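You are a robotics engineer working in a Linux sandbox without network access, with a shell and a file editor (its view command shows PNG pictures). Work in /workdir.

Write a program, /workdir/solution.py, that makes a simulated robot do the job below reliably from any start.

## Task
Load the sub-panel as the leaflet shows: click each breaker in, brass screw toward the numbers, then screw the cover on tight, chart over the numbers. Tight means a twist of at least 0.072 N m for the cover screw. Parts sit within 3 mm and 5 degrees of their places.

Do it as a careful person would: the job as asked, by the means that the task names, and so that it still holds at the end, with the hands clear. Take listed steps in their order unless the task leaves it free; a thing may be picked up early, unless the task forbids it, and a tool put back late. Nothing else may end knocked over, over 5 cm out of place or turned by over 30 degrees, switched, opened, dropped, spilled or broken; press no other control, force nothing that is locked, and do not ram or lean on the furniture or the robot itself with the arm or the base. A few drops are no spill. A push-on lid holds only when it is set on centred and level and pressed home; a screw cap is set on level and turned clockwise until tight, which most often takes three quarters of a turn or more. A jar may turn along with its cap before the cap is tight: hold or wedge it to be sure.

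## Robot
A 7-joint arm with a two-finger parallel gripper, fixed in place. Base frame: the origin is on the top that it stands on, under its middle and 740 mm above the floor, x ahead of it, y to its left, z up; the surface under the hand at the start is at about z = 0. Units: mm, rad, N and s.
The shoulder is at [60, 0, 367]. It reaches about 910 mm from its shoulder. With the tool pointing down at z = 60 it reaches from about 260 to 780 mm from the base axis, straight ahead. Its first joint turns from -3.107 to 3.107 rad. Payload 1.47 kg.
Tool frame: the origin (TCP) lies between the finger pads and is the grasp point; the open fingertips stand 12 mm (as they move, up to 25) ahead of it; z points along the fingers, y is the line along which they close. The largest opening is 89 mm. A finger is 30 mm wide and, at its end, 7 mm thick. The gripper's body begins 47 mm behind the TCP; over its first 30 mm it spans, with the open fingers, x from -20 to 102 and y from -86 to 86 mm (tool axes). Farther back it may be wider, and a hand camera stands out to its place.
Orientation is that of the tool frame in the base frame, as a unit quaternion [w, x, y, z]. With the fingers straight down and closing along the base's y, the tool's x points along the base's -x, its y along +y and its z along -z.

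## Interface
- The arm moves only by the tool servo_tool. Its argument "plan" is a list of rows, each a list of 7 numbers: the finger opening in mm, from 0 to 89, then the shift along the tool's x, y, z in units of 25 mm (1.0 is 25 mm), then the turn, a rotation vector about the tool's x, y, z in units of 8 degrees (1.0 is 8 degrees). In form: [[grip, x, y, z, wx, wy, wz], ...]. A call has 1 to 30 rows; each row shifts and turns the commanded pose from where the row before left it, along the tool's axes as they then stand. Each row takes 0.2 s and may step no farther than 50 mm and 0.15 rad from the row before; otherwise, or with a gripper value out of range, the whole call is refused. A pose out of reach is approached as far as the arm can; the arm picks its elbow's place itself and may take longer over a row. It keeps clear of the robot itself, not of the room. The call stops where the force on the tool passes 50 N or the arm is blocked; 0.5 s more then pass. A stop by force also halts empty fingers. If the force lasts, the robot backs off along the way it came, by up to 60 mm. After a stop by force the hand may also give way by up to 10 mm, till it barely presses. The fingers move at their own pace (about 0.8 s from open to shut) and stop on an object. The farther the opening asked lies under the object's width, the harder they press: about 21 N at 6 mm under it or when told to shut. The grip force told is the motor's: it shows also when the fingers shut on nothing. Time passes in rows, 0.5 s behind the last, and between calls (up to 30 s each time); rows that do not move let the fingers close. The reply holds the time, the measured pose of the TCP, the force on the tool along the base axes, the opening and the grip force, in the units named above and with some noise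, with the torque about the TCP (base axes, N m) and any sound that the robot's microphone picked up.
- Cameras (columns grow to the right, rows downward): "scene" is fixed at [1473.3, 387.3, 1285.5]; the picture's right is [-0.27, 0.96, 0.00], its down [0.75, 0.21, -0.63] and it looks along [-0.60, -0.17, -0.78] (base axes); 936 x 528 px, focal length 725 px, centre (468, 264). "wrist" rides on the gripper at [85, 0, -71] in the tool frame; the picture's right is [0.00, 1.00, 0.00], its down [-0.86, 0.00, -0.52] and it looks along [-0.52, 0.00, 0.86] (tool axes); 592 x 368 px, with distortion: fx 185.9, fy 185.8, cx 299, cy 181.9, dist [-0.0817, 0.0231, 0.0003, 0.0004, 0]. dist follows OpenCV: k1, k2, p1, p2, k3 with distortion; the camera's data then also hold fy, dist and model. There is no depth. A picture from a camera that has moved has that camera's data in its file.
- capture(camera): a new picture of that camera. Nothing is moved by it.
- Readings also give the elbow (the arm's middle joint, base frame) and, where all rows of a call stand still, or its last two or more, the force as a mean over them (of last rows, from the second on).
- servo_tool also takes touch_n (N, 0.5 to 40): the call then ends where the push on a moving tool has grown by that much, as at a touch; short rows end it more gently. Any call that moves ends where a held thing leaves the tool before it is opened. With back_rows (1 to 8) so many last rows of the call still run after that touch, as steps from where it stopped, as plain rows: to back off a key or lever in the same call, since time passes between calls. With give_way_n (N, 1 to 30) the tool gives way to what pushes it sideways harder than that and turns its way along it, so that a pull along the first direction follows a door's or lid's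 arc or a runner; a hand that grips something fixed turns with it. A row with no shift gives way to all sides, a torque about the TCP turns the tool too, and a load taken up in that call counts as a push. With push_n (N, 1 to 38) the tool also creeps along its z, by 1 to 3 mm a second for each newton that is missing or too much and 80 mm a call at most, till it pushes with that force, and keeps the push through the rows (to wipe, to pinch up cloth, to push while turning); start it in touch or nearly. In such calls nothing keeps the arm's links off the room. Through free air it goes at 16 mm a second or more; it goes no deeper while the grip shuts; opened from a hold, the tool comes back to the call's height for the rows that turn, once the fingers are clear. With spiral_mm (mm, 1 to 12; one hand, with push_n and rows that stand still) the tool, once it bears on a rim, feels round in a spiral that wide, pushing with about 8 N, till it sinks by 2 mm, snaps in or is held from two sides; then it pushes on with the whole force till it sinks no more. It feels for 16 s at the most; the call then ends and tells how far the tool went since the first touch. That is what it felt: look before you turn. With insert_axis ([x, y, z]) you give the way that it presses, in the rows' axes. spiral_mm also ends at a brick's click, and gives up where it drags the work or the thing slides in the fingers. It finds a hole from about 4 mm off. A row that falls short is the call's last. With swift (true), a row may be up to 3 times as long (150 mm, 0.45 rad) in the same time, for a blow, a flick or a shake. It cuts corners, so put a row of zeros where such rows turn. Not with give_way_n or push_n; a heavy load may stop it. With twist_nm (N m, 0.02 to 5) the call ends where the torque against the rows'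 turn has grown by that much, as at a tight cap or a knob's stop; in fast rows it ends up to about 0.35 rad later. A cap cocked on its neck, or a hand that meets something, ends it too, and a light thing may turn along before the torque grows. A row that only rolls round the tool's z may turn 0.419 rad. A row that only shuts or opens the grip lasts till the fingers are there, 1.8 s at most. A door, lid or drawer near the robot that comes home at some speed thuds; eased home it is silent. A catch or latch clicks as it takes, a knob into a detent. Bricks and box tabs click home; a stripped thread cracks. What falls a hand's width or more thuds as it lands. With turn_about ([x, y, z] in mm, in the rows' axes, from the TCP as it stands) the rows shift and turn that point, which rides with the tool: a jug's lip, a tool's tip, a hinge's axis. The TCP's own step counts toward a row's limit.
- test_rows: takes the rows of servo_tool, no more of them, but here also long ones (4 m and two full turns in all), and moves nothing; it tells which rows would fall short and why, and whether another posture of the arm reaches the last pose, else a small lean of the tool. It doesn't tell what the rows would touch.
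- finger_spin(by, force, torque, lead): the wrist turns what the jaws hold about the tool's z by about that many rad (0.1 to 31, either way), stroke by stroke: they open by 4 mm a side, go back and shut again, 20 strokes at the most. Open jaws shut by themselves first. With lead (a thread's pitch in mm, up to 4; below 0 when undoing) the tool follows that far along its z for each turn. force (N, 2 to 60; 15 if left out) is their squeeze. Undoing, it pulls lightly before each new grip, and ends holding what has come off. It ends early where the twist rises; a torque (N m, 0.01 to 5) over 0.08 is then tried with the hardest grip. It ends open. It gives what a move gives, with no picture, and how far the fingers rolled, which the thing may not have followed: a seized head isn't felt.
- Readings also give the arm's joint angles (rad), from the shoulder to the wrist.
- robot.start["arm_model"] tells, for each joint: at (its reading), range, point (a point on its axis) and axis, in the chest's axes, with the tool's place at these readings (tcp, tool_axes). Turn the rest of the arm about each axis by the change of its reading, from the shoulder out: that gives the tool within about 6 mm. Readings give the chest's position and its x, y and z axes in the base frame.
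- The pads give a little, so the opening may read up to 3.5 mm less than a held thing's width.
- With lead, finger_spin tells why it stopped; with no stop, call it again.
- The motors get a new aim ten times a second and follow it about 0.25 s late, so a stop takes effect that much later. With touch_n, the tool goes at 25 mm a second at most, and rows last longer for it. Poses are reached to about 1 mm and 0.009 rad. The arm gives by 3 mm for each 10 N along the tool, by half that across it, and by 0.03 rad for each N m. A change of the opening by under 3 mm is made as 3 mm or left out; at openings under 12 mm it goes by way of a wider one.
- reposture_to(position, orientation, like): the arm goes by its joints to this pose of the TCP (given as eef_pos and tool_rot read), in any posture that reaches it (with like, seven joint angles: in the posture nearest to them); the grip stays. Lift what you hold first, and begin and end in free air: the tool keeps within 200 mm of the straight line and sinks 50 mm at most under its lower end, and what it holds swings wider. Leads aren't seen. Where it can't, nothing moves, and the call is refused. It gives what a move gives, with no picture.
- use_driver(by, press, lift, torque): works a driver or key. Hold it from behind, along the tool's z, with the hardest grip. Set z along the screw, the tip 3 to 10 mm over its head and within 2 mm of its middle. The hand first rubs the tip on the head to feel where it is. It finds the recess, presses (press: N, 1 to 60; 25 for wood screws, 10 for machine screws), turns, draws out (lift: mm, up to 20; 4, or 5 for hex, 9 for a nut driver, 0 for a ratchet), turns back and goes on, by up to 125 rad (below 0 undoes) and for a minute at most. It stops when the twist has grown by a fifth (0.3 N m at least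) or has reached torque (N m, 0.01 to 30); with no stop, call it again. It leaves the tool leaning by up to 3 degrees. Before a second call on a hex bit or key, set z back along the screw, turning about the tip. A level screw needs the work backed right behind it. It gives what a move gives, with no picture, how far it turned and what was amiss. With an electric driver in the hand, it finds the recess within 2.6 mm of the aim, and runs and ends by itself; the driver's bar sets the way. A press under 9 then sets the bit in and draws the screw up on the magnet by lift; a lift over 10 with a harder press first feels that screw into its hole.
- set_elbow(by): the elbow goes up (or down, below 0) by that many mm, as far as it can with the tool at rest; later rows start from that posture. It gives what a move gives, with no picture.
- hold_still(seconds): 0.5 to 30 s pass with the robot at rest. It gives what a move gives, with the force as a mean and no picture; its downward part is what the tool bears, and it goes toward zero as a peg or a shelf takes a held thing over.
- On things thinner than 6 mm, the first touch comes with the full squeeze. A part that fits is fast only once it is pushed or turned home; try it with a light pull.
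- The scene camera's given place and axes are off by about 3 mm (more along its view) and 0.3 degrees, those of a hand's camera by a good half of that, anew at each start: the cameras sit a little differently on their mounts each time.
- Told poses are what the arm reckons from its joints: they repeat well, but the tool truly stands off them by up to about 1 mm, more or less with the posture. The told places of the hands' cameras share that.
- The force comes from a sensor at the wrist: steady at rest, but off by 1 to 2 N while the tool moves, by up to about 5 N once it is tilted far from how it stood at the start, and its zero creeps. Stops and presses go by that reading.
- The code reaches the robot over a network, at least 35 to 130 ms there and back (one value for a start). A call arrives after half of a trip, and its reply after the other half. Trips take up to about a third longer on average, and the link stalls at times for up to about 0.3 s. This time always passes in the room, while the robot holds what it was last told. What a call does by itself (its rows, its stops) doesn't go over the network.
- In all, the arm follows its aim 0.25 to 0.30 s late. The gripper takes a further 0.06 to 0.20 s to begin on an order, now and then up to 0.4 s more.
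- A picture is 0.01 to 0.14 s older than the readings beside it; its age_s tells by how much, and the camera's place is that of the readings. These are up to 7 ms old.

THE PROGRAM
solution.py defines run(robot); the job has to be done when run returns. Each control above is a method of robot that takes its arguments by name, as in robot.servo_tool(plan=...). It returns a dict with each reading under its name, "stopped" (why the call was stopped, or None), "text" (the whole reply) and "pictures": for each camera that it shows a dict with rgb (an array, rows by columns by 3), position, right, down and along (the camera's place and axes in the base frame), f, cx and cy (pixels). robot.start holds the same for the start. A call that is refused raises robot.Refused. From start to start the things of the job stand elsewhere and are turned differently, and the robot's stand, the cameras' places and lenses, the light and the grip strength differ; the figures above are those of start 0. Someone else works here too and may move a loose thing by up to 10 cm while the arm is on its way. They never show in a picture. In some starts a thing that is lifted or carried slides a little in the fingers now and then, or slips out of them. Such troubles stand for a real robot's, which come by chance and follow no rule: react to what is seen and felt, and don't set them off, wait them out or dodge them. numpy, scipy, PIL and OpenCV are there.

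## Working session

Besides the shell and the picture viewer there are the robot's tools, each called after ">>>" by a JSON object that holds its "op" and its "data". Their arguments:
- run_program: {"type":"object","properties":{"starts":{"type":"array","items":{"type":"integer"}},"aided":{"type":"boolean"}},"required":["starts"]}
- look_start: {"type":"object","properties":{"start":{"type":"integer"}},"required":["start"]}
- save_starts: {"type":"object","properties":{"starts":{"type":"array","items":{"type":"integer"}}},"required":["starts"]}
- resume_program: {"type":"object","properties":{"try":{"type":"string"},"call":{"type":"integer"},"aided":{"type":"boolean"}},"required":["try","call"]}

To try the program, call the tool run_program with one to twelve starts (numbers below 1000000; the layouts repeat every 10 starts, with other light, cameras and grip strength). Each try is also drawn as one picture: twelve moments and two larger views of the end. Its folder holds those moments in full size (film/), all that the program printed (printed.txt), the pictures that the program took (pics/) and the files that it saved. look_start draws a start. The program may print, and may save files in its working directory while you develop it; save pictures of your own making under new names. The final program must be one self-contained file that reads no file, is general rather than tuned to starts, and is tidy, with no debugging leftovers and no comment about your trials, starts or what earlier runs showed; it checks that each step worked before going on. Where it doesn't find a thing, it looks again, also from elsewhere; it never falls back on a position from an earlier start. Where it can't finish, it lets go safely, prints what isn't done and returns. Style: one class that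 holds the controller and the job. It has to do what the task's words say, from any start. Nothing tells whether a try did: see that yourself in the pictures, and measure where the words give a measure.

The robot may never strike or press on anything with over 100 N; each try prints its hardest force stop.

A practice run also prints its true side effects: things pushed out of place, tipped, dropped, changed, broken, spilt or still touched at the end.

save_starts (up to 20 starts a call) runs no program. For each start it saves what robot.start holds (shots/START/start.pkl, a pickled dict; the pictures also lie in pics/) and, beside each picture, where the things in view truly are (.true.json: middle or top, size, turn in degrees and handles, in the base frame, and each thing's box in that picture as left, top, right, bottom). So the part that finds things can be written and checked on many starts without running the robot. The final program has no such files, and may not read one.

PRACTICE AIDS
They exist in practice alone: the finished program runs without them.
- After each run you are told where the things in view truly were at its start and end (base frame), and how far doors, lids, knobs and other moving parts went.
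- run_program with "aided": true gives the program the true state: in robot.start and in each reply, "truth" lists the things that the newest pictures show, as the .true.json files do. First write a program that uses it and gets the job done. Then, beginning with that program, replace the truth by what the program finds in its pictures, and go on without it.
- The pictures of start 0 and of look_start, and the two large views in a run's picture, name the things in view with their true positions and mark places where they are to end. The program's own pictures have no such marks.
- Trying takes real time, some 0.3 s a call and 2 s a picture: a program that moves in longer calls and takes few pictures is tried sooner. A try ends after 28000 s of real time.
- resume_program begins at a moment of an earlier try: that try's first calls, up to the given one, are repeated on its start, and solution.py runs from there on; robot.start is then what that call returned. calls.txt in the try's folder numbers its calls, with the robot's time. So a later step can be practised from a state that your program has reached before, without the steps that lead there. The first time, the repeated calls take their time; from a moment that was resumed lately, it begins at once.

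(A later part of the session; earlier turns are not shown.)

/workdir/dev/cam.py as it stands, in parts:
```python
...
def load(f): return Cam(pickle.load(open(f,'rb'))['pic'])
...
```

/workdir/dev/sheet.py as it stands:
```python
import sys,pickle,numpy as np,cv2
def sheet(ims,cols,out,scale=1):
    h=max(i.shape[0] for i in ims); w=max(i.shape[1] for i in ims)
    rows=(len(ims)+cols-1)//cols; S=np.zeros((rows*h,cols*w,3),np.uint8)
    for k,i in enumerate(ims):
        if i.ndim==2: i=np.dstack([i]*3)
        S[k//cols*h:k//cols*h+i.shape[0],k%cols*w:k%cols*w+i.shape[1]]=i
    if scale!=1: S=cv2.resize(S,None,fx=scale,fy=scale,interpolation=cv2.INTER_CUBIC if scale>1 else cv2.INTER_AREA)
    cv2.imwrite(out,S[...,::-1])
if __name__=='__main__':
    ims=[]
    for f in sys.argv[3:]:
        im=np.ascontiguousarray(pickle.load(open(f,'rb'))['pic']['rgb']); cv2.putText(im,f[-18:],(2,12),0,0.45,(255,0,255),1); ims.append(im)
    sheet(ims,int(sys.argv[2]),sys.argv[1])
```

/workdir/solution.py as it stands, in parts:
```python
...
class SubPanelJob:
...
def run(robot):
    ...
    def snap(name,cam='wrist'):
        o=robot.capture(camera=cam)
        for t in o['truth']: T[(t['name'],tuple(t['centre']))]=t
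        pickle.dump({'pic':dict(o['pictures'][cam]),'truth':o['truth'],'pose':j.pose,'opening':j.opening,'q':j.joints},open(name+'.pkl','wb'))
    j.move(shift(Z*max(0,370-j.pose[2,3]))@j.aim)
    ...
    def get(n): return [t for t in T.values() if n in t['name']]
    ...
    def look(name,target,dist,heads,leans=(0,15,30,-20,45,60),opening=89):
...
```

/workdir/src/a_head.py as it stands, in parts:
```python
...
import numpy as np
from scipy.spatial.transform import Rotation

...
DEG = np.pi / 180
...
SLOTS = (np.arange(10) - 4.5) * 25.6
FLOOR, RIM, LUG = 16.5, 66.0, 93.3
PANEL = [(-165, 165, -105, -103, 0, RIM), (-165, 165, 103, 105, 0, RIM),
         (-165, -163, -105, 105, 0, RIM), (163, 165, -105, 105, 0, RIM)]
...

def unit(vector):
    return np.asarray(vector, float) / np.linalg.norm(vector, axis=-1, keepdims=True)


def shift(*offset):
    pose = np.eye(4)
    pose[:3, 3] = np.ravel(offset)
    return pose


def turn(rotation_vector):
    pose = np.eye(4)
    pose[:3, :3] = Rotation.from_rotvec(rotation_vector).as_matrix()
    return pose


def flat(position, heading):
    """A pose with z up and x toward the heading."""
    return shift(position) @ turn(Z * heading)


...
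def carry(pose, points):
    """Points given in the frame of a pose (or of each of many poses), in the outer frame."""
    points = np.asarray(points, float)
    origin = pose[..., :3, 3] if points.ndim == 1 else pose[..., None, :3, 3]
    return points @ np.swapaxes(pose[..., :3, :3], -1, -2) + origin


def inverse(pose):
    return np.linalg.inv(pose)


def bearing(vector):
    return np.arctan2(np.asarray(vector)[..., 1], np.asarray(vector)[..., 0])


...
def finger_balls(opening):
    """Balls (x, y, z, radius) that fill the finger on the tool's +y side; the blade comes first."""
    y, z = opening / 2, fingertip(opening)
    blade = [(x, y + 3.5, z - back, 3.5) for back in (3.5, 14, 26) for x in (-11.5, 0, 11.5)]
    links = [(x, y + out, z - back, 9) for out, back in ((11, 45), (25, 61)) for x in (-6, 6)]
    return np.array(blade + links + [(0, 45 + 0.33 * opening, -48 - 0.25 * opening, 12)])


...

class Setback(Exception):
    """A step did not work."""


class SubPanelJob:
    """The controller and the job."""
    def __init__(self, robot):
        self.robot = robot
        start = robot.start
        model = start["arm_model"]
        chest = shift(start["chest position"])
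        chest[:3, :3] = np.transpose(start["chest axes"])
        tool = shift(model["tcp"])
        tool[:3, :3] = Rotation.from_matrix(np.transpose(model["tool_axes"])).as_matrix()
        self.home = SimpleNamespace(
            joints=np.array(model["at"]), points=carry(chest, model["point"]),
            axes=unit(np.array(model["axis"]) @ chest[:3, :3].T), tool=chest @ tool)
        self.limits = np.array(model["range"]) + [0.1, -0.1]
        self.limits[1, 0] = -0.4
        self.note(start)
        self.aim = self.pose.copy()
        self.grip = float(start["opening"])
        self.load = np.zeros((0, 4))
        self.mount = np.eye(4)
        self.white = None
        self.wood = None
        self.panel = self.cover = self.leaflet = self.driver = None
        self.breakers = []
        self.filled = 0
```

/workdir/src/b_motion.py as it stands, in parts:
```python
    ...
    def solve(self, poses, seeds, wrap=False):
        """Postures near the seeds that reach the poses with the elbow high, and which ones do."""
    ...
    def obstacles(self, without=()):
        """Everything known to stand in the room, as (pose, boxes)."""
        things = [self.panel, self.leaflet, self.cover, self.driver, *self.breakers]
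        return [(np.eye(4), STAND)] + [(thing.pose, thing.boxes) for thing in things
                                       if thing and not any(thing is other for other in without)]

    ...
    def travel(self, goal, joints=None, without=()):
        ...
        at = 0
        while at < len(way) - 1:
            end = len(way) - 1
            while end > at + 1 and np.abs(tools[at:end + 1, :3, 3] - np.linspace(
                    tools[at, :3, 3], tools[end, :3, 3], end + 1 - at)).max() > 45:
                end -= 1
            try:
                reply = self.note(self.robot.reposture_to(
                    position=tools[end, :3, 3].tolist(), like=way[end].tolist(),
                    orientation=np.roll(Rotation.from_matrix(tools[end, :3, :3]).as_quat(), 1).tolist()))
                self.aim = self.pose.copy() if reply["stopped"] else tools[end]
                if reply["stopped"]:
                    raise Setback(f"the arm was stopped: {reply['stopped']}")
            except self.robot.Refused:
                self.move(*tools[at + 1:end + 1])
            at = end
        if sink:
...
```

View /workdir/v/a.png

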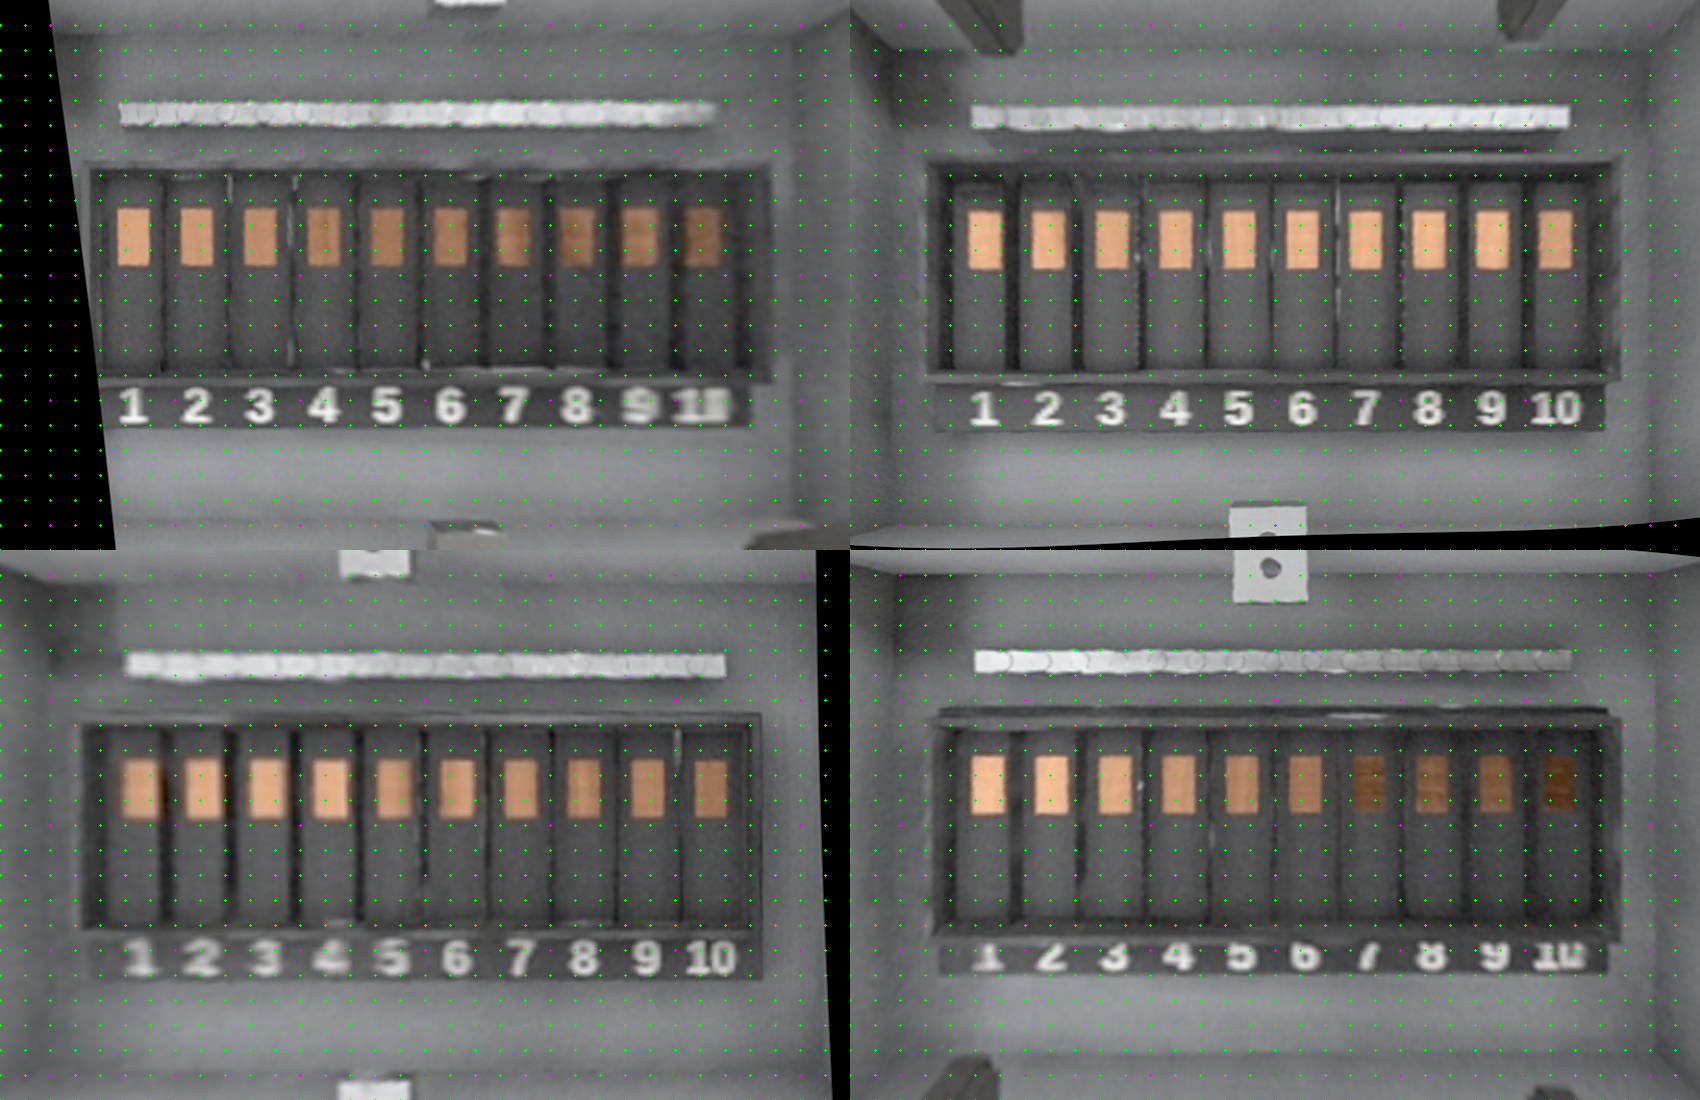

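```bash
cd /workdir; cp src/a_head.py dev/a_head_old.py; python3 - <<'E'
s=open('src/a_head.py').read()
i=s.index('class Setback')
open('src/a_head.py','w').write(s[:i].rstrip()+'\n')
open('src/a3_class.py','w').write('\n\n'+s[i:])
E
cat > src/a2_image.py <<'E'


def ramp(values, low, high):
    return np.clip((values - low) / (high - low), 0, 1)


def sample(image, pixels):
    """The image's values at (column, row) places; nought outside it."""
    grid = np.float32(pixels).reshape(-1, pixels.shape[-2], 2)
    values = cv2.remap(image, grid, None, cv2.INTER_LINEAR)
    return values.reshape(pixels.shape[:-1] + image.shape[2:])


def hues(rgb):
    """For each colour that matters, how much each pixel of a balanced picture has it (0 to 1)."""
    logs = np.log(cv2.GaussianBlur(rgb, (0, 0), 0.7) + 0.035)
    first, second = logs[..., 0] - logs[..., 1], logs[..., 1] - logs[..., 2]
    warmth, level = first + second, logs.mean(axis=2)
    red, yellow = ramp(first - second, 0.25, 0.5), ramp(second - first, 0.25, 0.5)
    blue = ramp(-warmth, 0.3, 0.6)
    orange = ramp(first - 0.35 * second, 0.17, 0.25) * (1 - red)
    plain = 1 - ramp(np.abs(warmth), 0.2, 0.38)
    return {"red": red, "yellow": yellow, "blue": blue, "orange": orange, "plain": plain,
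            "bright": np.maximum(np.maximum(red, yellow), blue),
            "wood": ramp(warmth, 0.25, 0.42) * (1 - red) * (1 - yellow) * (1 - orange),
            "black": plain * ramp(-level, 0.6, 1.0), "grey": plain * ramp(level, -1.2, -0.8),
            "white": plain * ramp(level, -0.55, -0.1)}


def corners(boxes):
    return np.array([point for box in np.reshape(boxes, (-1, 3, 2)) for point in product(*box)])


def hidden(eye, points, pose, boxes):
    """Which of the points lie behind the boxes, as seen from the eye."""
    start = carry(inverse(pose), eye)
    rays = carry(inverse(pose), points) - start + 1e-9
    walls = np.reshape(boxes, (-1, 1, 3, 2)) + [0.3, -0.3]
    shares = (walls - start[:, None]) / rays[..., None]
    enter, leave = shares.min(axis=3).max(axis=2), shares.max(axis=3).min(axis=2)
    return ((enter < leave) & (enter < 1) & (leave > 0)).any(axis=0)


def outline(parts, eye, spacing):
    """Points on the outlines of painted boxes, with the ways along and inward, and the tint."""
    rows = [np.zeros((0, 12))]
    for paint, box in parts:
        box = np.reshape(box, (3, 2)).astype(float)
        facing = np.column_stack([eye < box[:, 0], eye > box[:, 1]])
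        for axis, i, j in product(range(3), range(2), range(2)):
            second, third = (axis + 1) % 3, (axis + 2) % 3
            low, high = box[axis] + [2, -2]
            if high > low and facing[second, i] != facing[third, j]:
                points = np.zeros((int((high - low) / spacing) + 2, 3))
                points[:, axis] = np.linspace(low, high, len(points))
                points[:, second], points[:, third] = box[second, i], box[third, j]
                rest = np.tile([*np.eye(3)[axis], *TINTS[paint]], (len(points), 1))
                rows.append(np.hstack([points, unit(box.mean(axis=1) - points), rest]))
    return np.hsplit(np.vstack(rows), 4)


def nudge(frame, change):
    """The motion that shifts along and turns about the axes of a frame."""
    return frame @ shift(change[:3]) @ turn(change[3:]) @ inverse(frame)
E
cat > src/c_sight.py <<'E'

    # ------------------------------------------------------------------------------------- sight

    def snap(self):
        """Takes a picture with the hand's camera."""
        self.rest()
        return self.develop(self.robot.capture(camera="wrist")["pictures"]["wrist"])

    def develop(self, picture):
        """A view: the picture balanced on the white gripper, its camera, and where the hand is not."""
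        rgb = np.float32(picture["rgb"])
        white = np.median(rgb[-18:, 240:360].reshape(-1, 3), axis=0)
        if white.max() < 240 or not self.whites:
            self.whites.append(white / white.mean())
        rgb /= np.float32(np.median(self.whites, axis=0))
        camera = shift(picture["position"])
        camera[:3, :3] = Rotation.from_matrix(
            np.transpose([picture["right"], picture["down"], picture["along"]])).as_matrix()
        view = SimpleNamespace(
            camera=camera, tool=self.pose.copy(), free=np.ones(rgb.shape[:2], np.float32),
            focal=np.array([picture["f"], picture.get("fy", picture["f"])]),
            centre=np.array([picture["cx"], picture["cy"]]), lens=picture.get("dist", [0] * 5))
        view.free[:2] = view.free[305:] = view.free[:, :2] = view.free[:, -2:] = 0
        finger = finger_balls(self.opening)
        for side, balls in product((1, -1), (finger[:9], finger[9:13], finger[11:])):
            reach = np.array(list(product((-1, 1), repeat=3))) * (balls[:, None, 3:] + 1.5)
            self.blot(view, carry(view.tool, (balls[:, None, :3] + reach).reshape(-1, 3) * [1, side, 1]))
        view.rgb = rgb / np.float32(white.mean())
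        view.hues = hues(view.rgb)
        return view

    def blot(self, view, points, mask=None):
        """Clears the mask of a view within the hull of the points."""
        pixels = self.project(view, points)
        hull = cv2.convexHull(np.int32(pixels[np.abs(pixels).max(axis=1) < 9000]))
        if hull is not None:
            cv2.fillConvexPoly(view.free if mask is None else mask, hull, 0)

    def project(self, view, points, mount=None):
        """Where points show in a view; those behind the camera land far outside."""
        camera = view.camera @ (self.mount if mount is None else mount)
        local = (points - camera[:3, 3]) @ camera[:3, :3]
        plane = local[..., :2] / np.maximum(local[..., 2:], 1e-3)
        square = np.minimum((plane ** 2).sum(axis=-1, keepdims=True), 9)
        k1, k2, p1, p2, k3 = view.lens
        bent = (plane * (1 + square * (k1 + square * (k2 + square * k3))
                         + 2 * (plane @ [p2, p1])[..., None]) + square * [p2, p1])
        return np.clip(bent * view.focal + view.centre, -1e4, 1e4)

    def eye(self, view):
        return (view.camera @ self.mount)[:3, 3]

    def edges(self, view, pose, parts, screens, reach):
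        """Outline points of the parts, where their edges truly show, the normals and the weights."""
        eye = self.eye(view)
        spacing = max(np.linalg.norm(eye - pose[:3, 3]) / 60, 2.5)
        local, inward, along, tints = outline(parts, carry(inverse(pose), eye), spacing)
        points = carry(pose, local)
        pixels = self.project(view, points)
        seen = sample(view.free, pixels) > 0.99
        for screen in screens:
            seen[seen] = ~hidden(eye, points[seen], *screen)
        if seen.sum() < 3:
            return np.zeros((0, 3)), np.zeros((0, 2)), np.zeros((0, 2)), np.zeros(0)
        local, pixels, tints = local[seen], pixels[seen], tints[seen]
        tangents = unit(self.project(view, carry(pose, local + along[seen])) - pixels)
        normals = tangents[:, ::-1] * [1, -1]
        inside = self.project(view, carry(pose, local + inward[seen])) - pixels
        normals *= np.where((normals * inside).sum(axis=1, keepdims=True) > 0, -1, 1)
        steps = np.arange(-reach - 2, reach + 2.1, 0.5)
        lines = pixels[:, None] + steps[:, None] * normals[:, None]
        colours = sum(sample(view.rgb, lines + side * tangents[:, None]) for side in (-1, 0, 1)) / 3
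        fall = -gaussian_filter1d(np.einsum("ijk,ik->ij", colours, tints), 1.4, order=1)
        liking = fall * sample(view.free, lines) * np.exp(-(steps / (1.3 * reach)) ** 2)
        peaks = (fall[:, 1:-1] >= fall[:, :-2]) & (fall[:, 1:-1] >= fall[:, 2:])
        best = (liking[:, 1:-1] * peaks).argmax(axis=1) + 1
        before, at, after = (fall[np.arange(len(best)), best + k] for k in (-1, 0, 1))
        fine = np.clip((before - after) / np.minimum(before - 2 * at + after, -1e-9) / 2, -1, 1)
        found = pixels + (steps[best] + 0.5 * fine)[:, None] * normals
        return local, found, normals, ramp(at / colours.mean(axis=(1, 2)), 0.01, 0.05)

    def fit(self, views, thing, parts, play, frame=None, reach=8, calibrate=False):
        """Fits a thing's pose to its edges in the views; gives the share of its outline that agrees.

        play tells how far it may be off along and about the axes of the frame. With calibrate,
        the camera's place on the hand is fitted too.
        """
        frame = shift(thing.pose[:3, 3]) if frame is None else frame
        start, mount = thing.pose, self.mount
        spread = np.array([*play, *(MOUNT_PLAY if calibrate else [0] * 6)], float)
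        loose = np.eye(12)[spread > 0] * spread
        values = np.zeros(len(loose))
        others = self.obstacles(without=[thing])

        def misses(guess, marks):
            change = guess @ loose
            pose, seat = nudge(frame, change[:6]) @ start, mount @ nudge(np.eye(4), change[6:])
            return np.concatenate([((self.project(view, carry(pose, local), seat) - found) * normals).sum(1)
                                   for view, (local, found, normals, _) in zip(views, marks)]), pose, seat

        for width in (reach, reach, 0.6 * reach, 0.4 * reach, 2.5, 2, 2):
            screens = others + [(thing.pose, thing.boxes)]
            marks = [self.edges(view, thing.pose, parts, screens, max(width, 2)) for view in views]
            clarity = np.concatenate([mark[3] for mark in marks])
            miss = misses(values, marks)[0]
            if clarity.sum() < 8:
                return 0.0
            slopes = np.column_stack([(misses(values + 1e-3 * step, marks)[0] - miss) / 1e-3
                                      for step in np.eye(len(values))])
            for scale in (width / 2, width / 3, width / 4):
                weights = clarity / (1 + (miss / scale) ** 2) ** 2
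                step = -np.linalg.solve(slopes.T * weights @ slopes + np.eye(len(values)),
                                        slopes.T * weights @ miss + values)
                values, miss = values + step, miss + slopes @ step
            _, thing.pose, self.mount = misses(values, marks)
        return float(np.mean(clarity * (np.abs(miss) < 1)))

    def layer(self, views, masks, names, points):
        """Hues at the points as the views show them together, and how well each point is seen."""
        sums, total = np.zeros((*points.shape[:2], len(names)), np.float32), 1e-6
        for view, mask in zip(views, masks):
            pixels, rays = self.project(view, points), self.eye(view) - points
            squares = (rays ** 2).sum(axis=2)
            weight = sample(mask, pixels) * np.float32(rays[..., 2] ** 2 * 1e5 / squares ** 2)
            for i, name in enumerate(names):
                sums[..., i] += weight * sample(view.hues[name], pixels)
            total = total + weight
        return sums / total[..., None], ramp(total, 0, 0.05)

    def match(self, views, pattern, centre, radius, cell, count=1, apart=40, masks=None):
        """The best places for a pattern within a square, each as (score from 0 to 1, pose).

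        A pattern is a list of (hue, weight, height, rectangles); a weight below 0 forbids the hue.
        """
        span = max(np.hypot(*np.abs(np.reshape(shapes, (-1, 2, 2))).max(axis=(0, 2)))
                   for *_, shapes in pattern)
        size, edge = int((radius + span) / cell) + 1, int(span / cell) + 1
        line = np.arange(-size, size + 1) * cell
        ground = np.dstack([*np.meshgrid(line + centre[0], line + centre[1]), np.zeros((len(line),) * 2)])
        masks = [view.free for view in views] if masks is None else masks
        maps = {}
        for height in {row[2] for row in pattern}:
            names = list({row[0] for row in pattern if row[2] == height})
            shown, known = self.layer(views, masks, names, ground + Z * height)
            maps.update({(name, height): (shown[..., i] - 0.5) * known for i, name in enumerate(names)})
        across = np.arange(-edge, edge + 1) * cell
        headings = np.linspace(0, 2 * np.pi, int(3.5 * span / cell), endpoint=False)
        best, choice = np.full((2 * (size - edge) + 1,) * 2, -1.0), 0
        total = sum(abs(row[1]) for row in pattern)
        for heading in headings:
            x = np.cos(heading) * across + np.sin(heading) * across[:, None]
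            y = np.cos(heading) * across[:, None] - np.sin(heading) * across
            kernels = dict.fromkeys(maps, 0)
            for name, weight, height, shapes in pattern:
                area = sum(ramp(np.minimum(np.minimum(x - x0, x1 - x), np.minimum(y - y0, y1 - y)),
                                -cell / 2, cell / 2) for x0, x1, y0, y1 in shapes)
                kernels[name, height] = kernels[name, height] + area * (weight / total / area.sum())
            score = 0.5 + sum(cv2.matchTemplate(np.float32(maps[key]), np.float32(kernel), cv2.TM_CCORR)
                              for key, kernel in kernels.items())
            choice, best = np.where(score > best, heading, choice), np.maximum(best, score)
        ground, found = ground[edge:-edge, edge:-edge], []
        for _ in range(count):
            peak = np.unravel_index(best.argmax(), best.shape)
            found.append((float(best[peak]), flat(ground[peak], choice[peak])))
            best[np.linalg.norm(ground - ground[peak], axis=2) < apart] = 0
        return found
E
cat > src/a1_looks.py <<'E'

# How things look. Parts are painted boxes for edge fits; patterns are for finding (see match).
TINTS = {"black": (-0.4, -0.35, -0.25), "white": (0.33, 0.34, 0.33), "red": (1, -1, 0),
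         "yellow": (0.3, 0.7, -1), "blue": (-1, 0, 1), "copper": (1, 0, -0.7),
         "grey": (-1, 0, 1.3), "wood": (1, 0, -1.3)}
MOUNT_PLAY = (2, 2, 2, 0.004, 0.004, 0.004)
ON_TABLE = (20, 20, 0, 0, 0, 0.2)
STABS = [(x - 6.5, x + 6.5, 3.5, 26.5, 17, 17) for x in SLOTS]
PANEL_PARTS = [("grey", (-165, 165, -105, 105, 0, RIM)), ("white", (-120, 120, 59.5, 68.5, 15, 15))]
PANEL_PATTERN = [
    ("plain", 1, 17, [(-150, 150, -90, -5), (-150, 150, 35, 90)]),
    ("plain", -1, 17, [box[:4] for box in STABS]),
    ("black", 1, 17, [(-130, 130, -40, 0), (-130, 130, 30, 40)]),
    ("black", -0.5, 17, [(-120, 120, 58, 70)]),
    ("plain", 1, 66, [(-163, 163, -103, -90), (-163, 163, 90, 103), (-163, -150, -90, 90), (150, 163, -90, 90)]),
    ("wood", 1, 66, [(-165, 165, -125, -110), (-165, 165, 110, 125), (-185, -170, -105, 105)])]
E
cat > dev/build.py <<'E'
import glob,sys
def source():
    s=open('/workdir/src/a_head.py').read(); i=s.index('\n\ndef unit')
    s=s[:i]+open('/workdir/src/a1_looks.py').read()+s[i:]
    for f in sorted(glob.glob('/workdir/src/*.py')):
        if not f.endswith(('a_head.py','a1_looks.py')):
            t=open(f).read(); s+=('\n' if f.endswith('b_motion.py') else '')+t
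    return s
if __name__=='__main__':
    open('/workdir/solution.py','w').write(source()+''.join(open(f).read() for f in sys.argv[1:]))
E
sed -i 's/^from scipy.spatial.transform import Rotation/from scipy.ndimage import gaussian_filter1d\nfrom scipy.spatial.transform import Rotation/' src/a_head.py
sed -i 's/        self.white = None/        self.whites = []/; /self.wood = None/d' src/a3_class.py
cat > dev/off.py <<'E'
import sys,pickle,glob,time,os
sys.path.insert(0,'/workdir/dev')
from build import source
open('/tmp/sol.py','w').write(source()); sys.path.insert(0,'/tmp')
from sol import *
from sheet import sheet
np.set_printoptions(precision=2,suppress=True,linewidth=200)
def job(s):
    st=pickle.load(open(f'/workdir/shots/{s%20}/start.pkl','rb'))
    return SubPanelJob(SimpleNamespace(start=st))
def view(j,f):
    d=pickle.load(open(f,'rb')); j.pose=d['pose']; j.opening=d['opening']; j.joints=d['q']; return j.develop(d['pic'])
def views(j,s,pat): return [view(j,f) for f in sorted(glob.glob(f'/workdir/runs/018_start{s}/{pat}.pkl'))]
def truth(s,n): return [t for t in pickle.load(open(f'/workdir/runs/018_start{s}/truth.pkl','rb')) if n in t['name']]
def yaw(p): return bearing(p[:3,0])/DEG
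def wrap(a): return (a+180)%360-180
def show(v,sc=1):
    im=(np.clip(v.rgb*0.8,0,1)**0.8*255).astype(np.uint8)
    return cv2.resize(im,None,fx=sc,fy=sc,interpolation=cv2.INTER_CUBIC)
def draw(j,v,th,parts,sc=2,im=None):
    im=show(v,sc) if im is None else im
    l,f,n,w=j.edges(v,th.pose,parts,j.obstacles([th])+[(th.pose,th.boxes)],2.5)
    p=j.project(v,carry(th.pose,l))
    for a,b,c in zip(p,f,w):
        ok=np.linalg.norm(a-b)<1 and c>.5
        cv2.circle(im,tuple(np.int32((a+.5)*sc*8-4)),8,(0,255,0) if ok else (255,0,255),-1,shift=3)
    return im
E
cat > dev/t1.py <<'E'
from off import *
ims=[]
for s in (20,23,24,28):
    j=job(s); V=views(j,s,'sv*'); v=V[2]; h=v.hues
    ims+=[(show(v)*(0.5+0.5*v.free[...,None])).astype(np.uint8),np.uint8(np.dstack([h['wood'],h['orange'],h['bright']])*255),np.uint8(np.dstack([h['black'],h['grey'],h['white']])*255)]
sheet(ims,3,'/workdir/v/a.png')
E
cd dev; python3 t1.py
```

```text
(no output)
```

View /workdir/v/a.png

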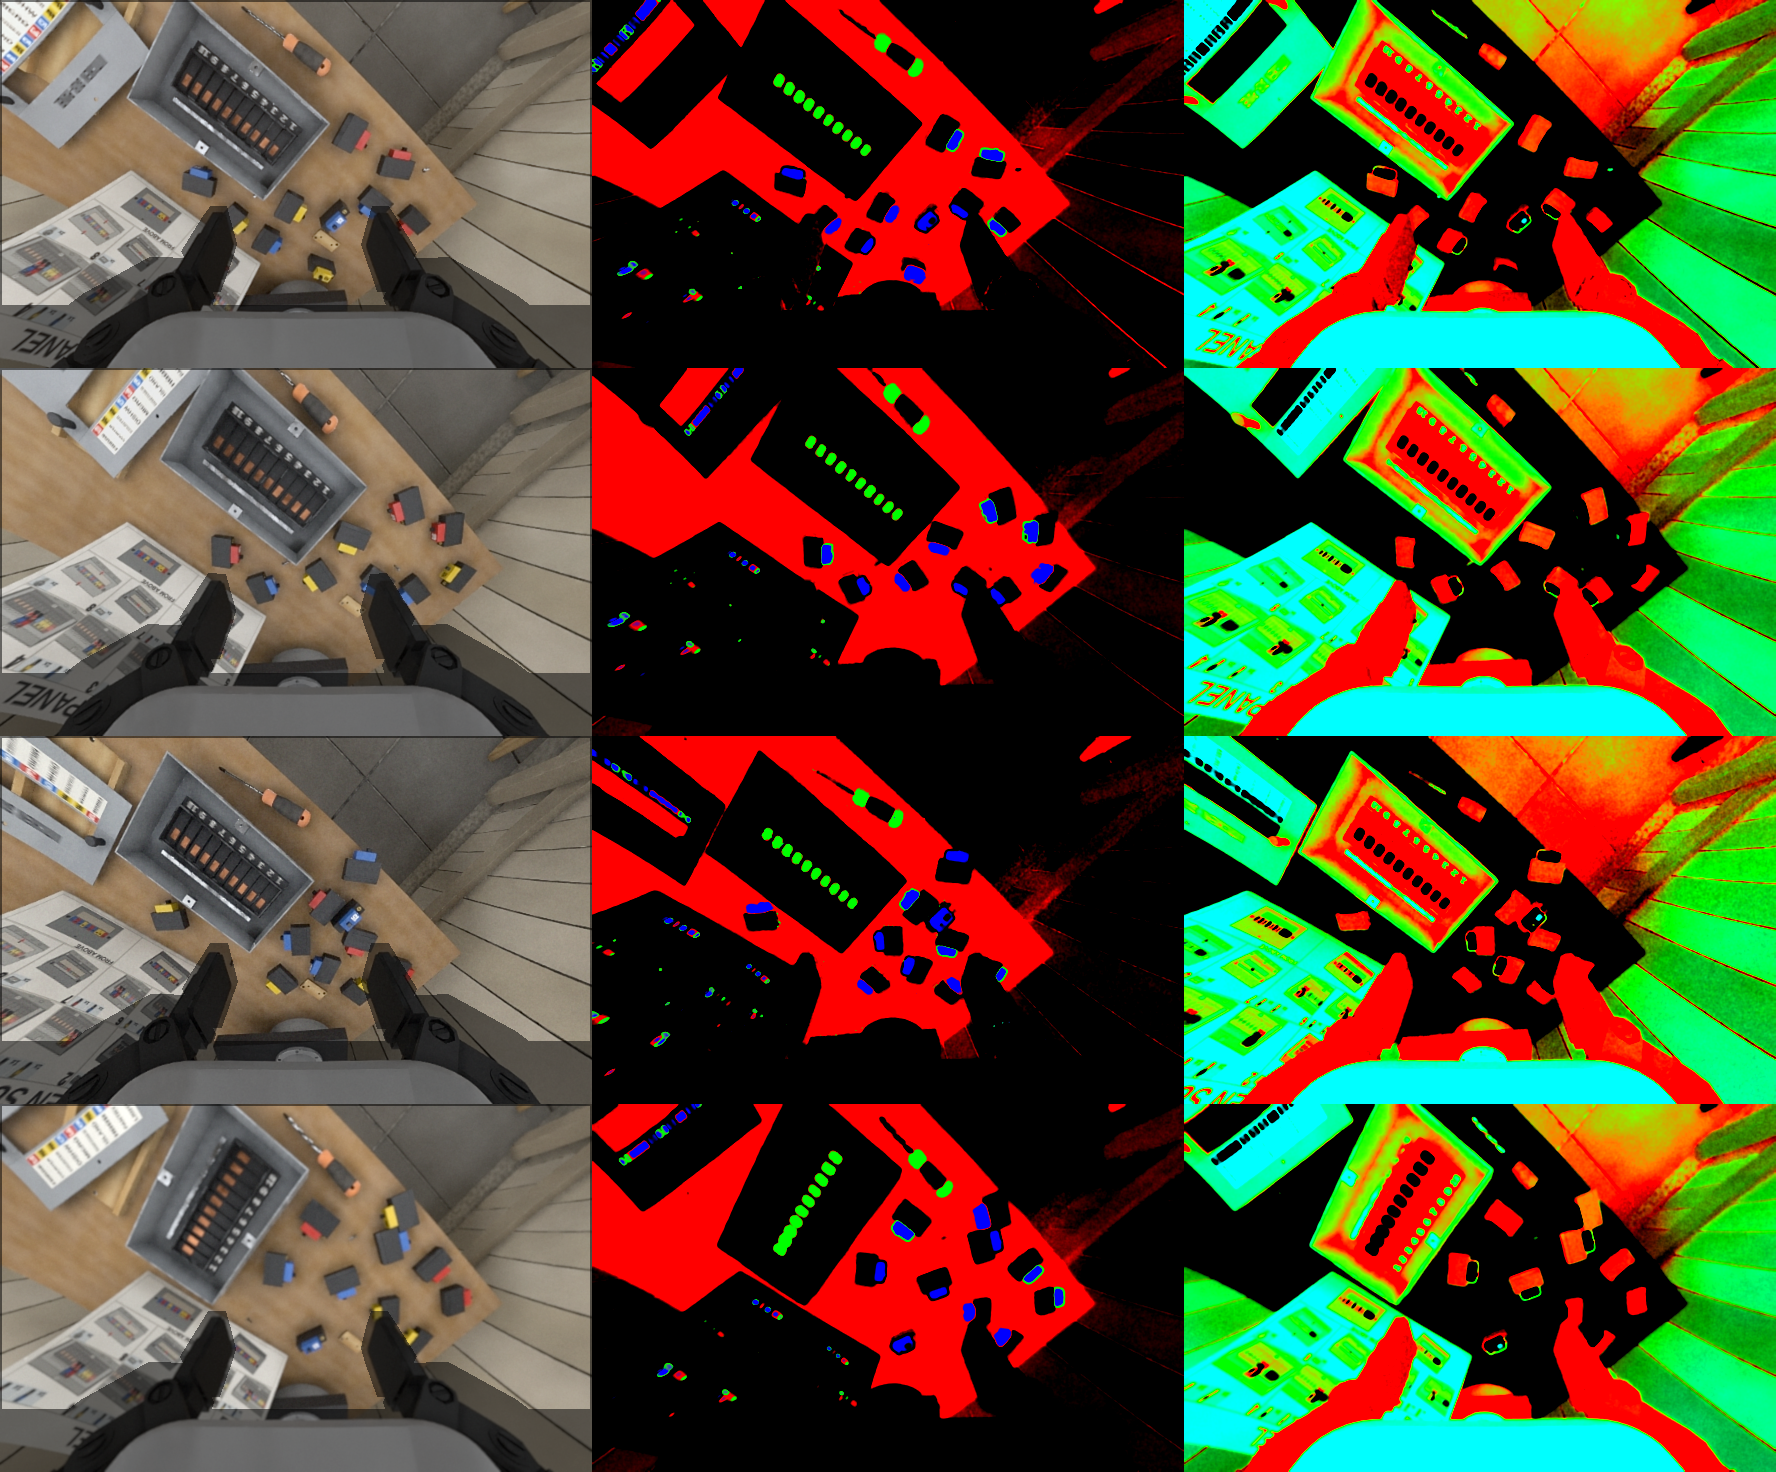

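```bash
cd /workdir/dev; sed -i 's/    ("plain", -1, 17, \[box\[:4\] for box in STABS\]),/    ("orange", 1.5, 17, [box[:4] for box in STABS]),/' ../src/a1_looks.py; cat > t2.py <<'E'
from off import *
ims=[]
for s in range(20,30):
    j=job(s); V=views(j,s,'sv*'); t=truth(s,'grey')[0]; t0=time.time()
    R=j.match(V,PANEL_PATTERN,(500,0),550,5,count=2,apart=80); t1=time.time()
    j.panel=SimpleNamespace(pose=R[0][1],boxes=PANEL); parts=PANEL_PARTS+[('copper',b) for b in STABS]
    q=j.fit(V,j.panel,parts,ON_TABLE,reach=4); p0=j.panel.pose.copy()
    P=views(j,s,'pan*'); q2=j.fit(P,j.panel,parts,ON_TABLE,reach=5,calibrate=True); p=j.panel.pose
    print(s,'%.2f %.2f'%(R[0][0],R[1][0]),p0[:2,3]-t['centre'][:2],'q %.2f %.2f'%(q,q2),p[:2,3]-t['centre'][:2],'%.2f'%(yaw(p)-t['yaw']),j.mount[:3,3],Rotation.from_matrix(j.mount[:3,:3]).as_rotvec()/DEG,'%.1f %.1f'%(t1-t0,time.time()-t1))
    out=[]
    for v in P+V[1:4]:
        th=j.panel; th.pose=p.copy(); j.fit([v],th,parts,ON_TABLE,reach=3); out.append((inverse(p)@th.pose)[:2,3])
    print('    ',np.array(out).T.tolist() if 0 else np.array(out)[:,0],np.array(out)[:,1]); j.panel.pose=p
    if s in(24,28): ims+=[draw(j,v,j.panel,parts,1.5) for v in P[:2]]
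sheet(ims,2,'/workdir/v/a.png')
E
python3 t2.py
```

```text
20 0.90 0.71 [-0.8  -0.18] q 0.90 0.86 [-0.94  0.67] 0.11 [-0.42  0.71 -2.58] [ 0.14  0.07 -0.25] 1.0 0.3
     [-0.01 -0.36 -0.02  0.14  1.23  0.28  1.64] [-0.08  0.54  0.13  0.    0.46 -0.06 -1.61]
21 0.90 0.68 [-1.52  1.94] q 0.85 0.88 [-1.7  -0.42] -0.15 [0.32 0.73 1.89] [ 0.13  0.18 -0.  ] 1.0 0.3
     [-0.52 -0.01  0.04  0.1   0.92  0.62  0.74] [-0.01  0.02  0.11 -0.01 -0.96 -0.22  0.34]
22 0.90 0.73 [-1.09  1.17] q 0.90 0.91 [ 0.14 -0.33] 0.14 [ 0.79 -0.5  -3.09] [ 0.11  0.01 -0.04] 1.0 0.3
     [ 0.06 -0.08  0.01 -0.31 -0.3   0.01  0.31] [-0.08  0.04 -0.19  0.08 -0.07 -0.87 -1.79]
23 0.89 0.71 [ 0.36 -1.43] q 0.93 0.85 [-1.23 -0.86] 0.10 [-0.09  0.64  0.84] [-0.01 -0.09 -0.09] 1.0 0.4
     [-0.02 -0.09  0.16  0.09  0.1   0.51  1.54] [-0.09  0.17 -0.02  0.09 -0.25 -0.23 -0.01]
24 0.89 0.71 [-0.48  2.43] q 0.90 0.86 [0.29 0.49] -0.16 [ 0.28 -1.12  0.09] [-0.01  0.2  -0.16] 1.0 0.3
     [-0.15 -0.19  0.23  0.08  1.44  0.65  1.06] [ 0.01  0.05  0.22 -0.1   2.23  1.31 -0.03]
25 0.87 0.70 [ 1.97 -1.25] q 0.81 0.84 [ 0.35 -0.26] 0.23 [-0.55  0.98 -2.25] [-0.05 -0.14 -0.22] 1.0 0.4
     [-0.14 -0.1   0.06  0.1   1.39  0.91  1.77] [-0.18  0.37  0.13  0.04  0.89  0.04  0.03]
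26 0.86 0.69 [2.09 1.25] q 0.97 0.91 [-0.   0.6] 0.11 [-0.04  1.4   1.95] [ 0.04  0.01 -0.13] 1.0 0.3
     [ 0.04 -0.06  0.08  0.04  0.38  0.29  1.71] [-0.   -0.11  0.12 -0.06  0.92  0.15  0.38]
27 0.86 0.69 [0.42 1.63] q 0.71 0.81 [-1.62 -0.19] 0.60 [ 0.8   0.45 -2.56] [-0.13  0.18 -0.24] 1.0 0.3
     [-0.25 -0.06  0.04  0.11  1.66  0.86  1.77] [ 0.1  -0.42  0.27 -0.4   2.23  0.42  0.99]
28 0.93 0.71 [1.69 0.74] q 0.91 0.86 [ 0.66 -0.19] 0.26 [-0.1   0.25  0.34] [ 0.02  0.06 -0.05] 1.0 0.3
     [-0.02 -0.1   0.    0.12  0.68  0.06 -0.85] [ 0.15 -0.14  0.16 -0.17 -0.46  1.14  1.21]
29 0.91 0.72 [0.53 2.7 ] q 0.95 0.90 [0.51 0.82] -0.01 [ 0.46  0.96 -0.31] [ 0.23  0.12 -0.14] 1.0 0.3
     [-0.13 -0.02 -0.13  0.01  0.27  1.01  1.32] [ 0.    0.02  0.11 -0.19 -0.53  0.26 -0.29]
```

View /workdir/v/a.png

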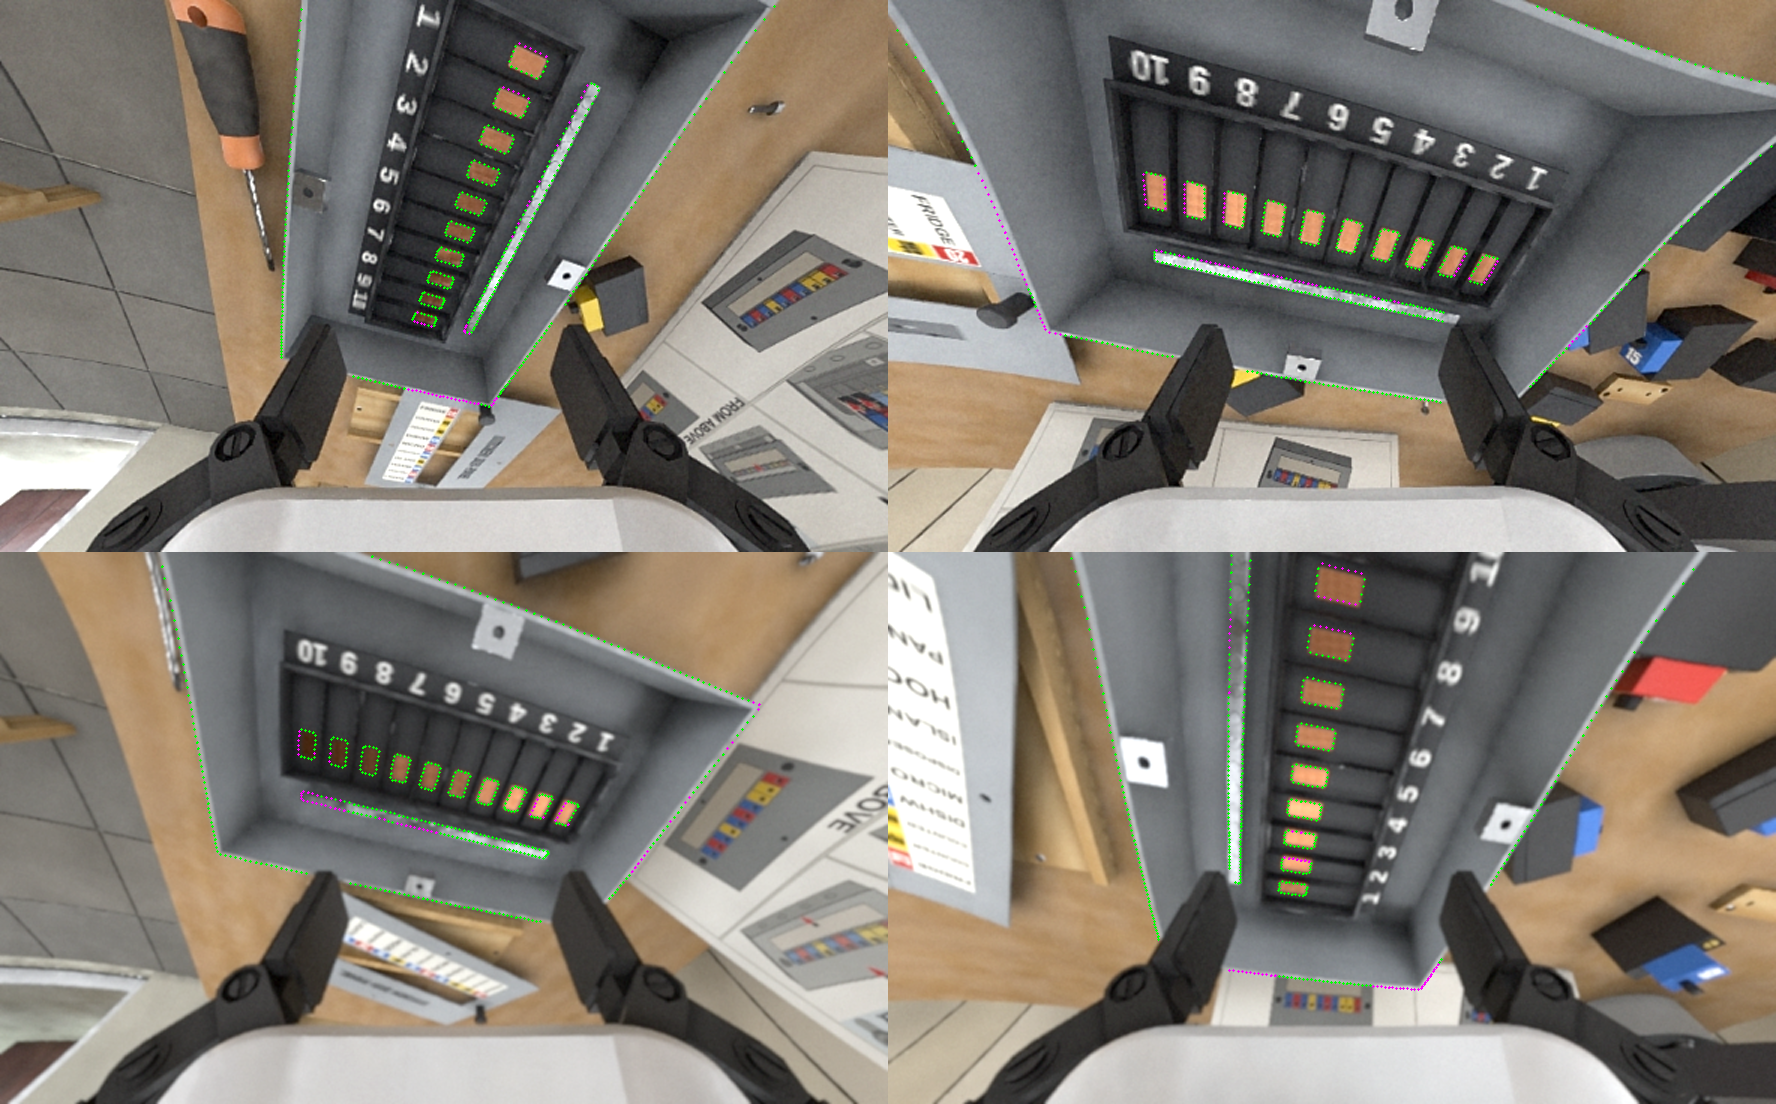

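```bash
cd /workdir/dev; cat > ba.py <<'E'
from off import *
def adjust(cases,make,g0,names,play,cal,iters=3,reach=2.5):
    """cases: list of (job,views,thing); make(g)->parts"""
    g=np.array(g0,float)
    for it in range(iters):
        H=np.eye(len(g))*1e-2; b=np.zeros(len(g)); rr=[]
        for j,V,th in cases:
            parts=make(g); j.fit(V,th,parts,play,reach=3,calibrate=cal)
            A=[];B=[];R=[];W=[]
            for v in V:
                for k,(paint,box) in enumerate(parts):
                    l,f,n,w=j.edges(v,th.pose,[(paint,box)],j.obstacles([th])+[(th.pose,th.boxes)],reach) if len(outline([(paint,box)],carry(inverse(th.pose),j.eye(v)),5)[0]) else [[]]*4
                    if not len(l): continue
                    bx=np.reshape(box,(3,2)); fr=(l-bx[:,0])/np.maximum(bx[:,1]-bx[:,0],1e-9)
                    def res(gg=g,d=np.zeros(12)):
                        b2=np.reshape(make(gg)[k][1],(3,2)); ll=b2[:,0]+fr*(b2[:,1]-b2[:,0])
                        return ((j.project(v,carry(nudge(shift(th.pose[:3,3]),d[:6])@th.pose,ll),j.mount@nudge(np.eye(4),d[6:]))-f)*n).sum(1)
                    r=res(); R.append(r); W.append(w/(1+(r/0.8)**2)**2)
                    A.append(np.array([(res(gg=g+1e-3*e)-r)/1e-3 for e in np.eye(len(g))]).T)
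                    sp=np.array([*play,*(MOUNT_PLAY if cal else [0]*6)]); B.append(np.array([(res(d=1e-3*e)-r)/1e-3 for e in (np.eye(12)*sp)[sp>0]]).T)
            A,B,R,W=np.vstack(A),np.vstack(B),np.concatenate(R),np.concatenate(W)
            N=np.linalg.inv(B.T*W@B+np.eye(B.shape[1])); AB=A.T*W@B
            H+=A.T*W@A-AB@N@AB.T; b+=A.T*W@R-AB@N@(B.T*W@R); rr.append(np.median(np.abs(R)))
        g-=np.linalg.solve(H,b); print(dict(zip(names,g.round(2).tolist())),'med %.3f'%np.mean(rr))
    return g
def setup(s):
    j=job(s); V=views(j,s,'sv*'); t=truth(s,'grey')[0]; j.panel=SimpleNamespace(pose=flat([*t['centre'][:2],0],t['yaw']*DEG),boxes=PANEL)
    P=views(j,s,'pan*'); j.fit(P,j.panel,PANEL_PARTS+[('copper',b) for b in STABS],ON_TABLE,reach=5,calibrate=True); return j,V,P
if __name__=='__main__':
    C=[]
    for s in range(20,30):
        j,V,P=setup(s); C.append((j,P,j.panel))
        for v in P: v.hues=None
    def make(g): return [('grey',(-g[0],g[0],-g[1],g[1],0,g[2])),('white',(-g[3],g[3],g[4],g[5],g[6],g[6]))]+[('copper',(x*g[7]-g[8],x*g[7]+g[8],g[9],g[10],g[11],g[11])) for x in np.arange(10)-4.5]
    adjust(C,make,[165,105,66,120,59.5,68.5,15,25.6,6.5,3.5,26.5,17],'hx hy rim bx by0 by1 bz pitch hw y0 y1 z'.split(),ON_TABLE,True)
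    for s,(j,P,th) in zip(range(20,30),C):
        t=truth(s,'grey')[0]; print(s,th.pose[:2,3]-t['centre'][:2],j.mount[:3,3])
E
time python3 ba.py
```

```text
{'hx': 165.08, 'hy': 105.05, 'rim': 66.13, 'bx': 120.05, 'by0': 60.09, 'by1': 68.8, 'bz': 15.42, 'pitch': 25.49, 'hw': 6.27, 'y0': 3.69, 'y1': 26.35, 'z': 16.05} med 0.343
{'hx': 164.99, 'hy': 105.0, 'rim': 66.34, 'bx': 119.99, 'by0': 60.27, 'by1': 68.84, 'bz': 15.75, 'pitch': 25.47, 'hw': 6.25, 'y0': 3.72, 'y1': 26.33, 'z': 16.17} med 0.156
{'hx': 164.95, 'hy': 104.98, 'rim': 66.51, 'bx': 119.97, 'by0': 60.35, 'by1': 68.85, 'bz': 15.93, 'pitch': 25.46, 'hw': 6.25, 'y0': 3.73, 'y1': 26.33, 'z': 16.31} med 0.147
20 [-0.92  0.55] [-1.29  0.41 -2.92]
21 [-1.48 -0.48] [-0.18  0.4   1.39]
22 [ 0.23 -0.38] [ 0.73 -0.62 -3.51]
23 [-1.09 -0.87] [-0.41  0.56  0.51]
24 [0.4  0.47] [-0.47 -1.33 -0.26]
25 [ 0.45 -0.35] [-1.41  0.99 -2.51]
26 [0.15 0.46] [-0.58  1.44  1.63]
27 [-1.33 -0.35] [-0.36  0.58 -2.78]
28 [ 0.58 -0.29] [-0.45  0.25 -0.07]
29 [0.57 0.65] [ 0.08  0.69 -0.74]
real	0m11.873s
user	0m11.741s
sys	0m0.324s
```

```bash
cd /workdir/dev; cat > ba2.py <<'E'
from ba import *
C=[]
for s in range(20,30):
    j,V,P=setup(s); C.append((j,P,j.panel))
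    for v in P: v.hues=None
def make(g): return [('grey',(-165,165,-105,105,0,66)),('white',(-g[0],g[0],g[1],g[2],g[3],g[3]))]+[('copper',(x*g[4]-g[5],x*g[4]+g[5],g[6],g[7],g[8],g[8])) for x in np.arange(10)-4.5]
adjust(C,make,[120,60,68.8,15,25.4,6.25,3.7,26.3,16],'bx by0 by1 bz pitch hw y0 y1 z'.split(),ON_TABLE,True,iters=5)
for s,(j,P,th) in zip(range(20,30),C):
    t=truth(s,'grey')[0]; print(s,th.pose[:2,3]-t['centre'][:2],j.mount[:3,3])
E
time python3 ba2.py; cd ..; ls runs; grep -il "snap" runs/*/printed.txt
```

```text
{'bx': 120.0, 'by0': 60.25, 'by1': 68.86, 'bz': 15.31, 'pitch': 25.45, 'hw': 6.25, 'y0': 3.72, 'y1': 26.32, 'z': 15.85} med 0.169
{'bx': 120.0, 'by0': 60.35, 'by1': 68.87, 'bz': 15.39, 'pitch': 25.46, 'hw': 6.25, 'y0': 3.73, 'y1': 26.33, 'z': 15.81} med 0.150
{'bx': 120.0, 'by0': 60.39, 'by1': 68.87, 'bz': 15.41, 'pitch': 25.46, 'hw': 6.25, 'y0': 3.73, 'y1': 26.34, 'z': 15.8} med 0.147
{'bx': 120.0, 'by0': 60.41, 'by1': 68.88, 'bz': 15.41, 'pitch': 25.46, 'hw': 6.26, 'y0': 3.74, 'y1': 26.34, 'z': 15.8} med 0.147
{'bx': 120.01, 'by0': 60.42, 'by1': 68.88, 'bz': 15.41, 'pitch': 25.46, 'hw': 6.26, 'y0': 3.74, 'y1': 26.34, 'z': 15.8} med 0.147
20 [-0.9   0.54] [-1.46  0.21 -2.63]
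21 [-1.44 -0.52] [-0.35  0.11  1.64]
22 [ 0.25 -0.38] [ 0.69 -0.78 -3.22]
23 [-1.07 -0.89] [-0.44  0.4   0.82]
24 [0.41 0.46] [-0.5  -1.52  0.02]
25 [ 0.48 -0.37] [-1.53  0.84 -2.2 ]
26 [0.18 0.44] [-0.71  1.25  1.92]
27 [-1.29 -0.4 ] [-0.62  0.38 -2.51]
28 [ 0.58 -0.3 ] [-0.48  0.08  0.22]
29 [0.59 0.64] [ 0.07  0.48 -0.46]
002_start1
003_start0
004_start0
005_start0
006_start4
007_start0
007_start5
008_start0
009_start0
010_start0
011_start0
012_start0
013_start0
014_start0
015_start0
016_start0
017_start0
018_start20
018_start21
018_start22
018_start23
018_start24
018_start25
018_start26
018_start27
018_start28
018_start29
runs/008_start0/printed.txt
runs/010_start0/printed.txt
real	0m16.748s
user	0m16.645s
sys	0m0.304s
```

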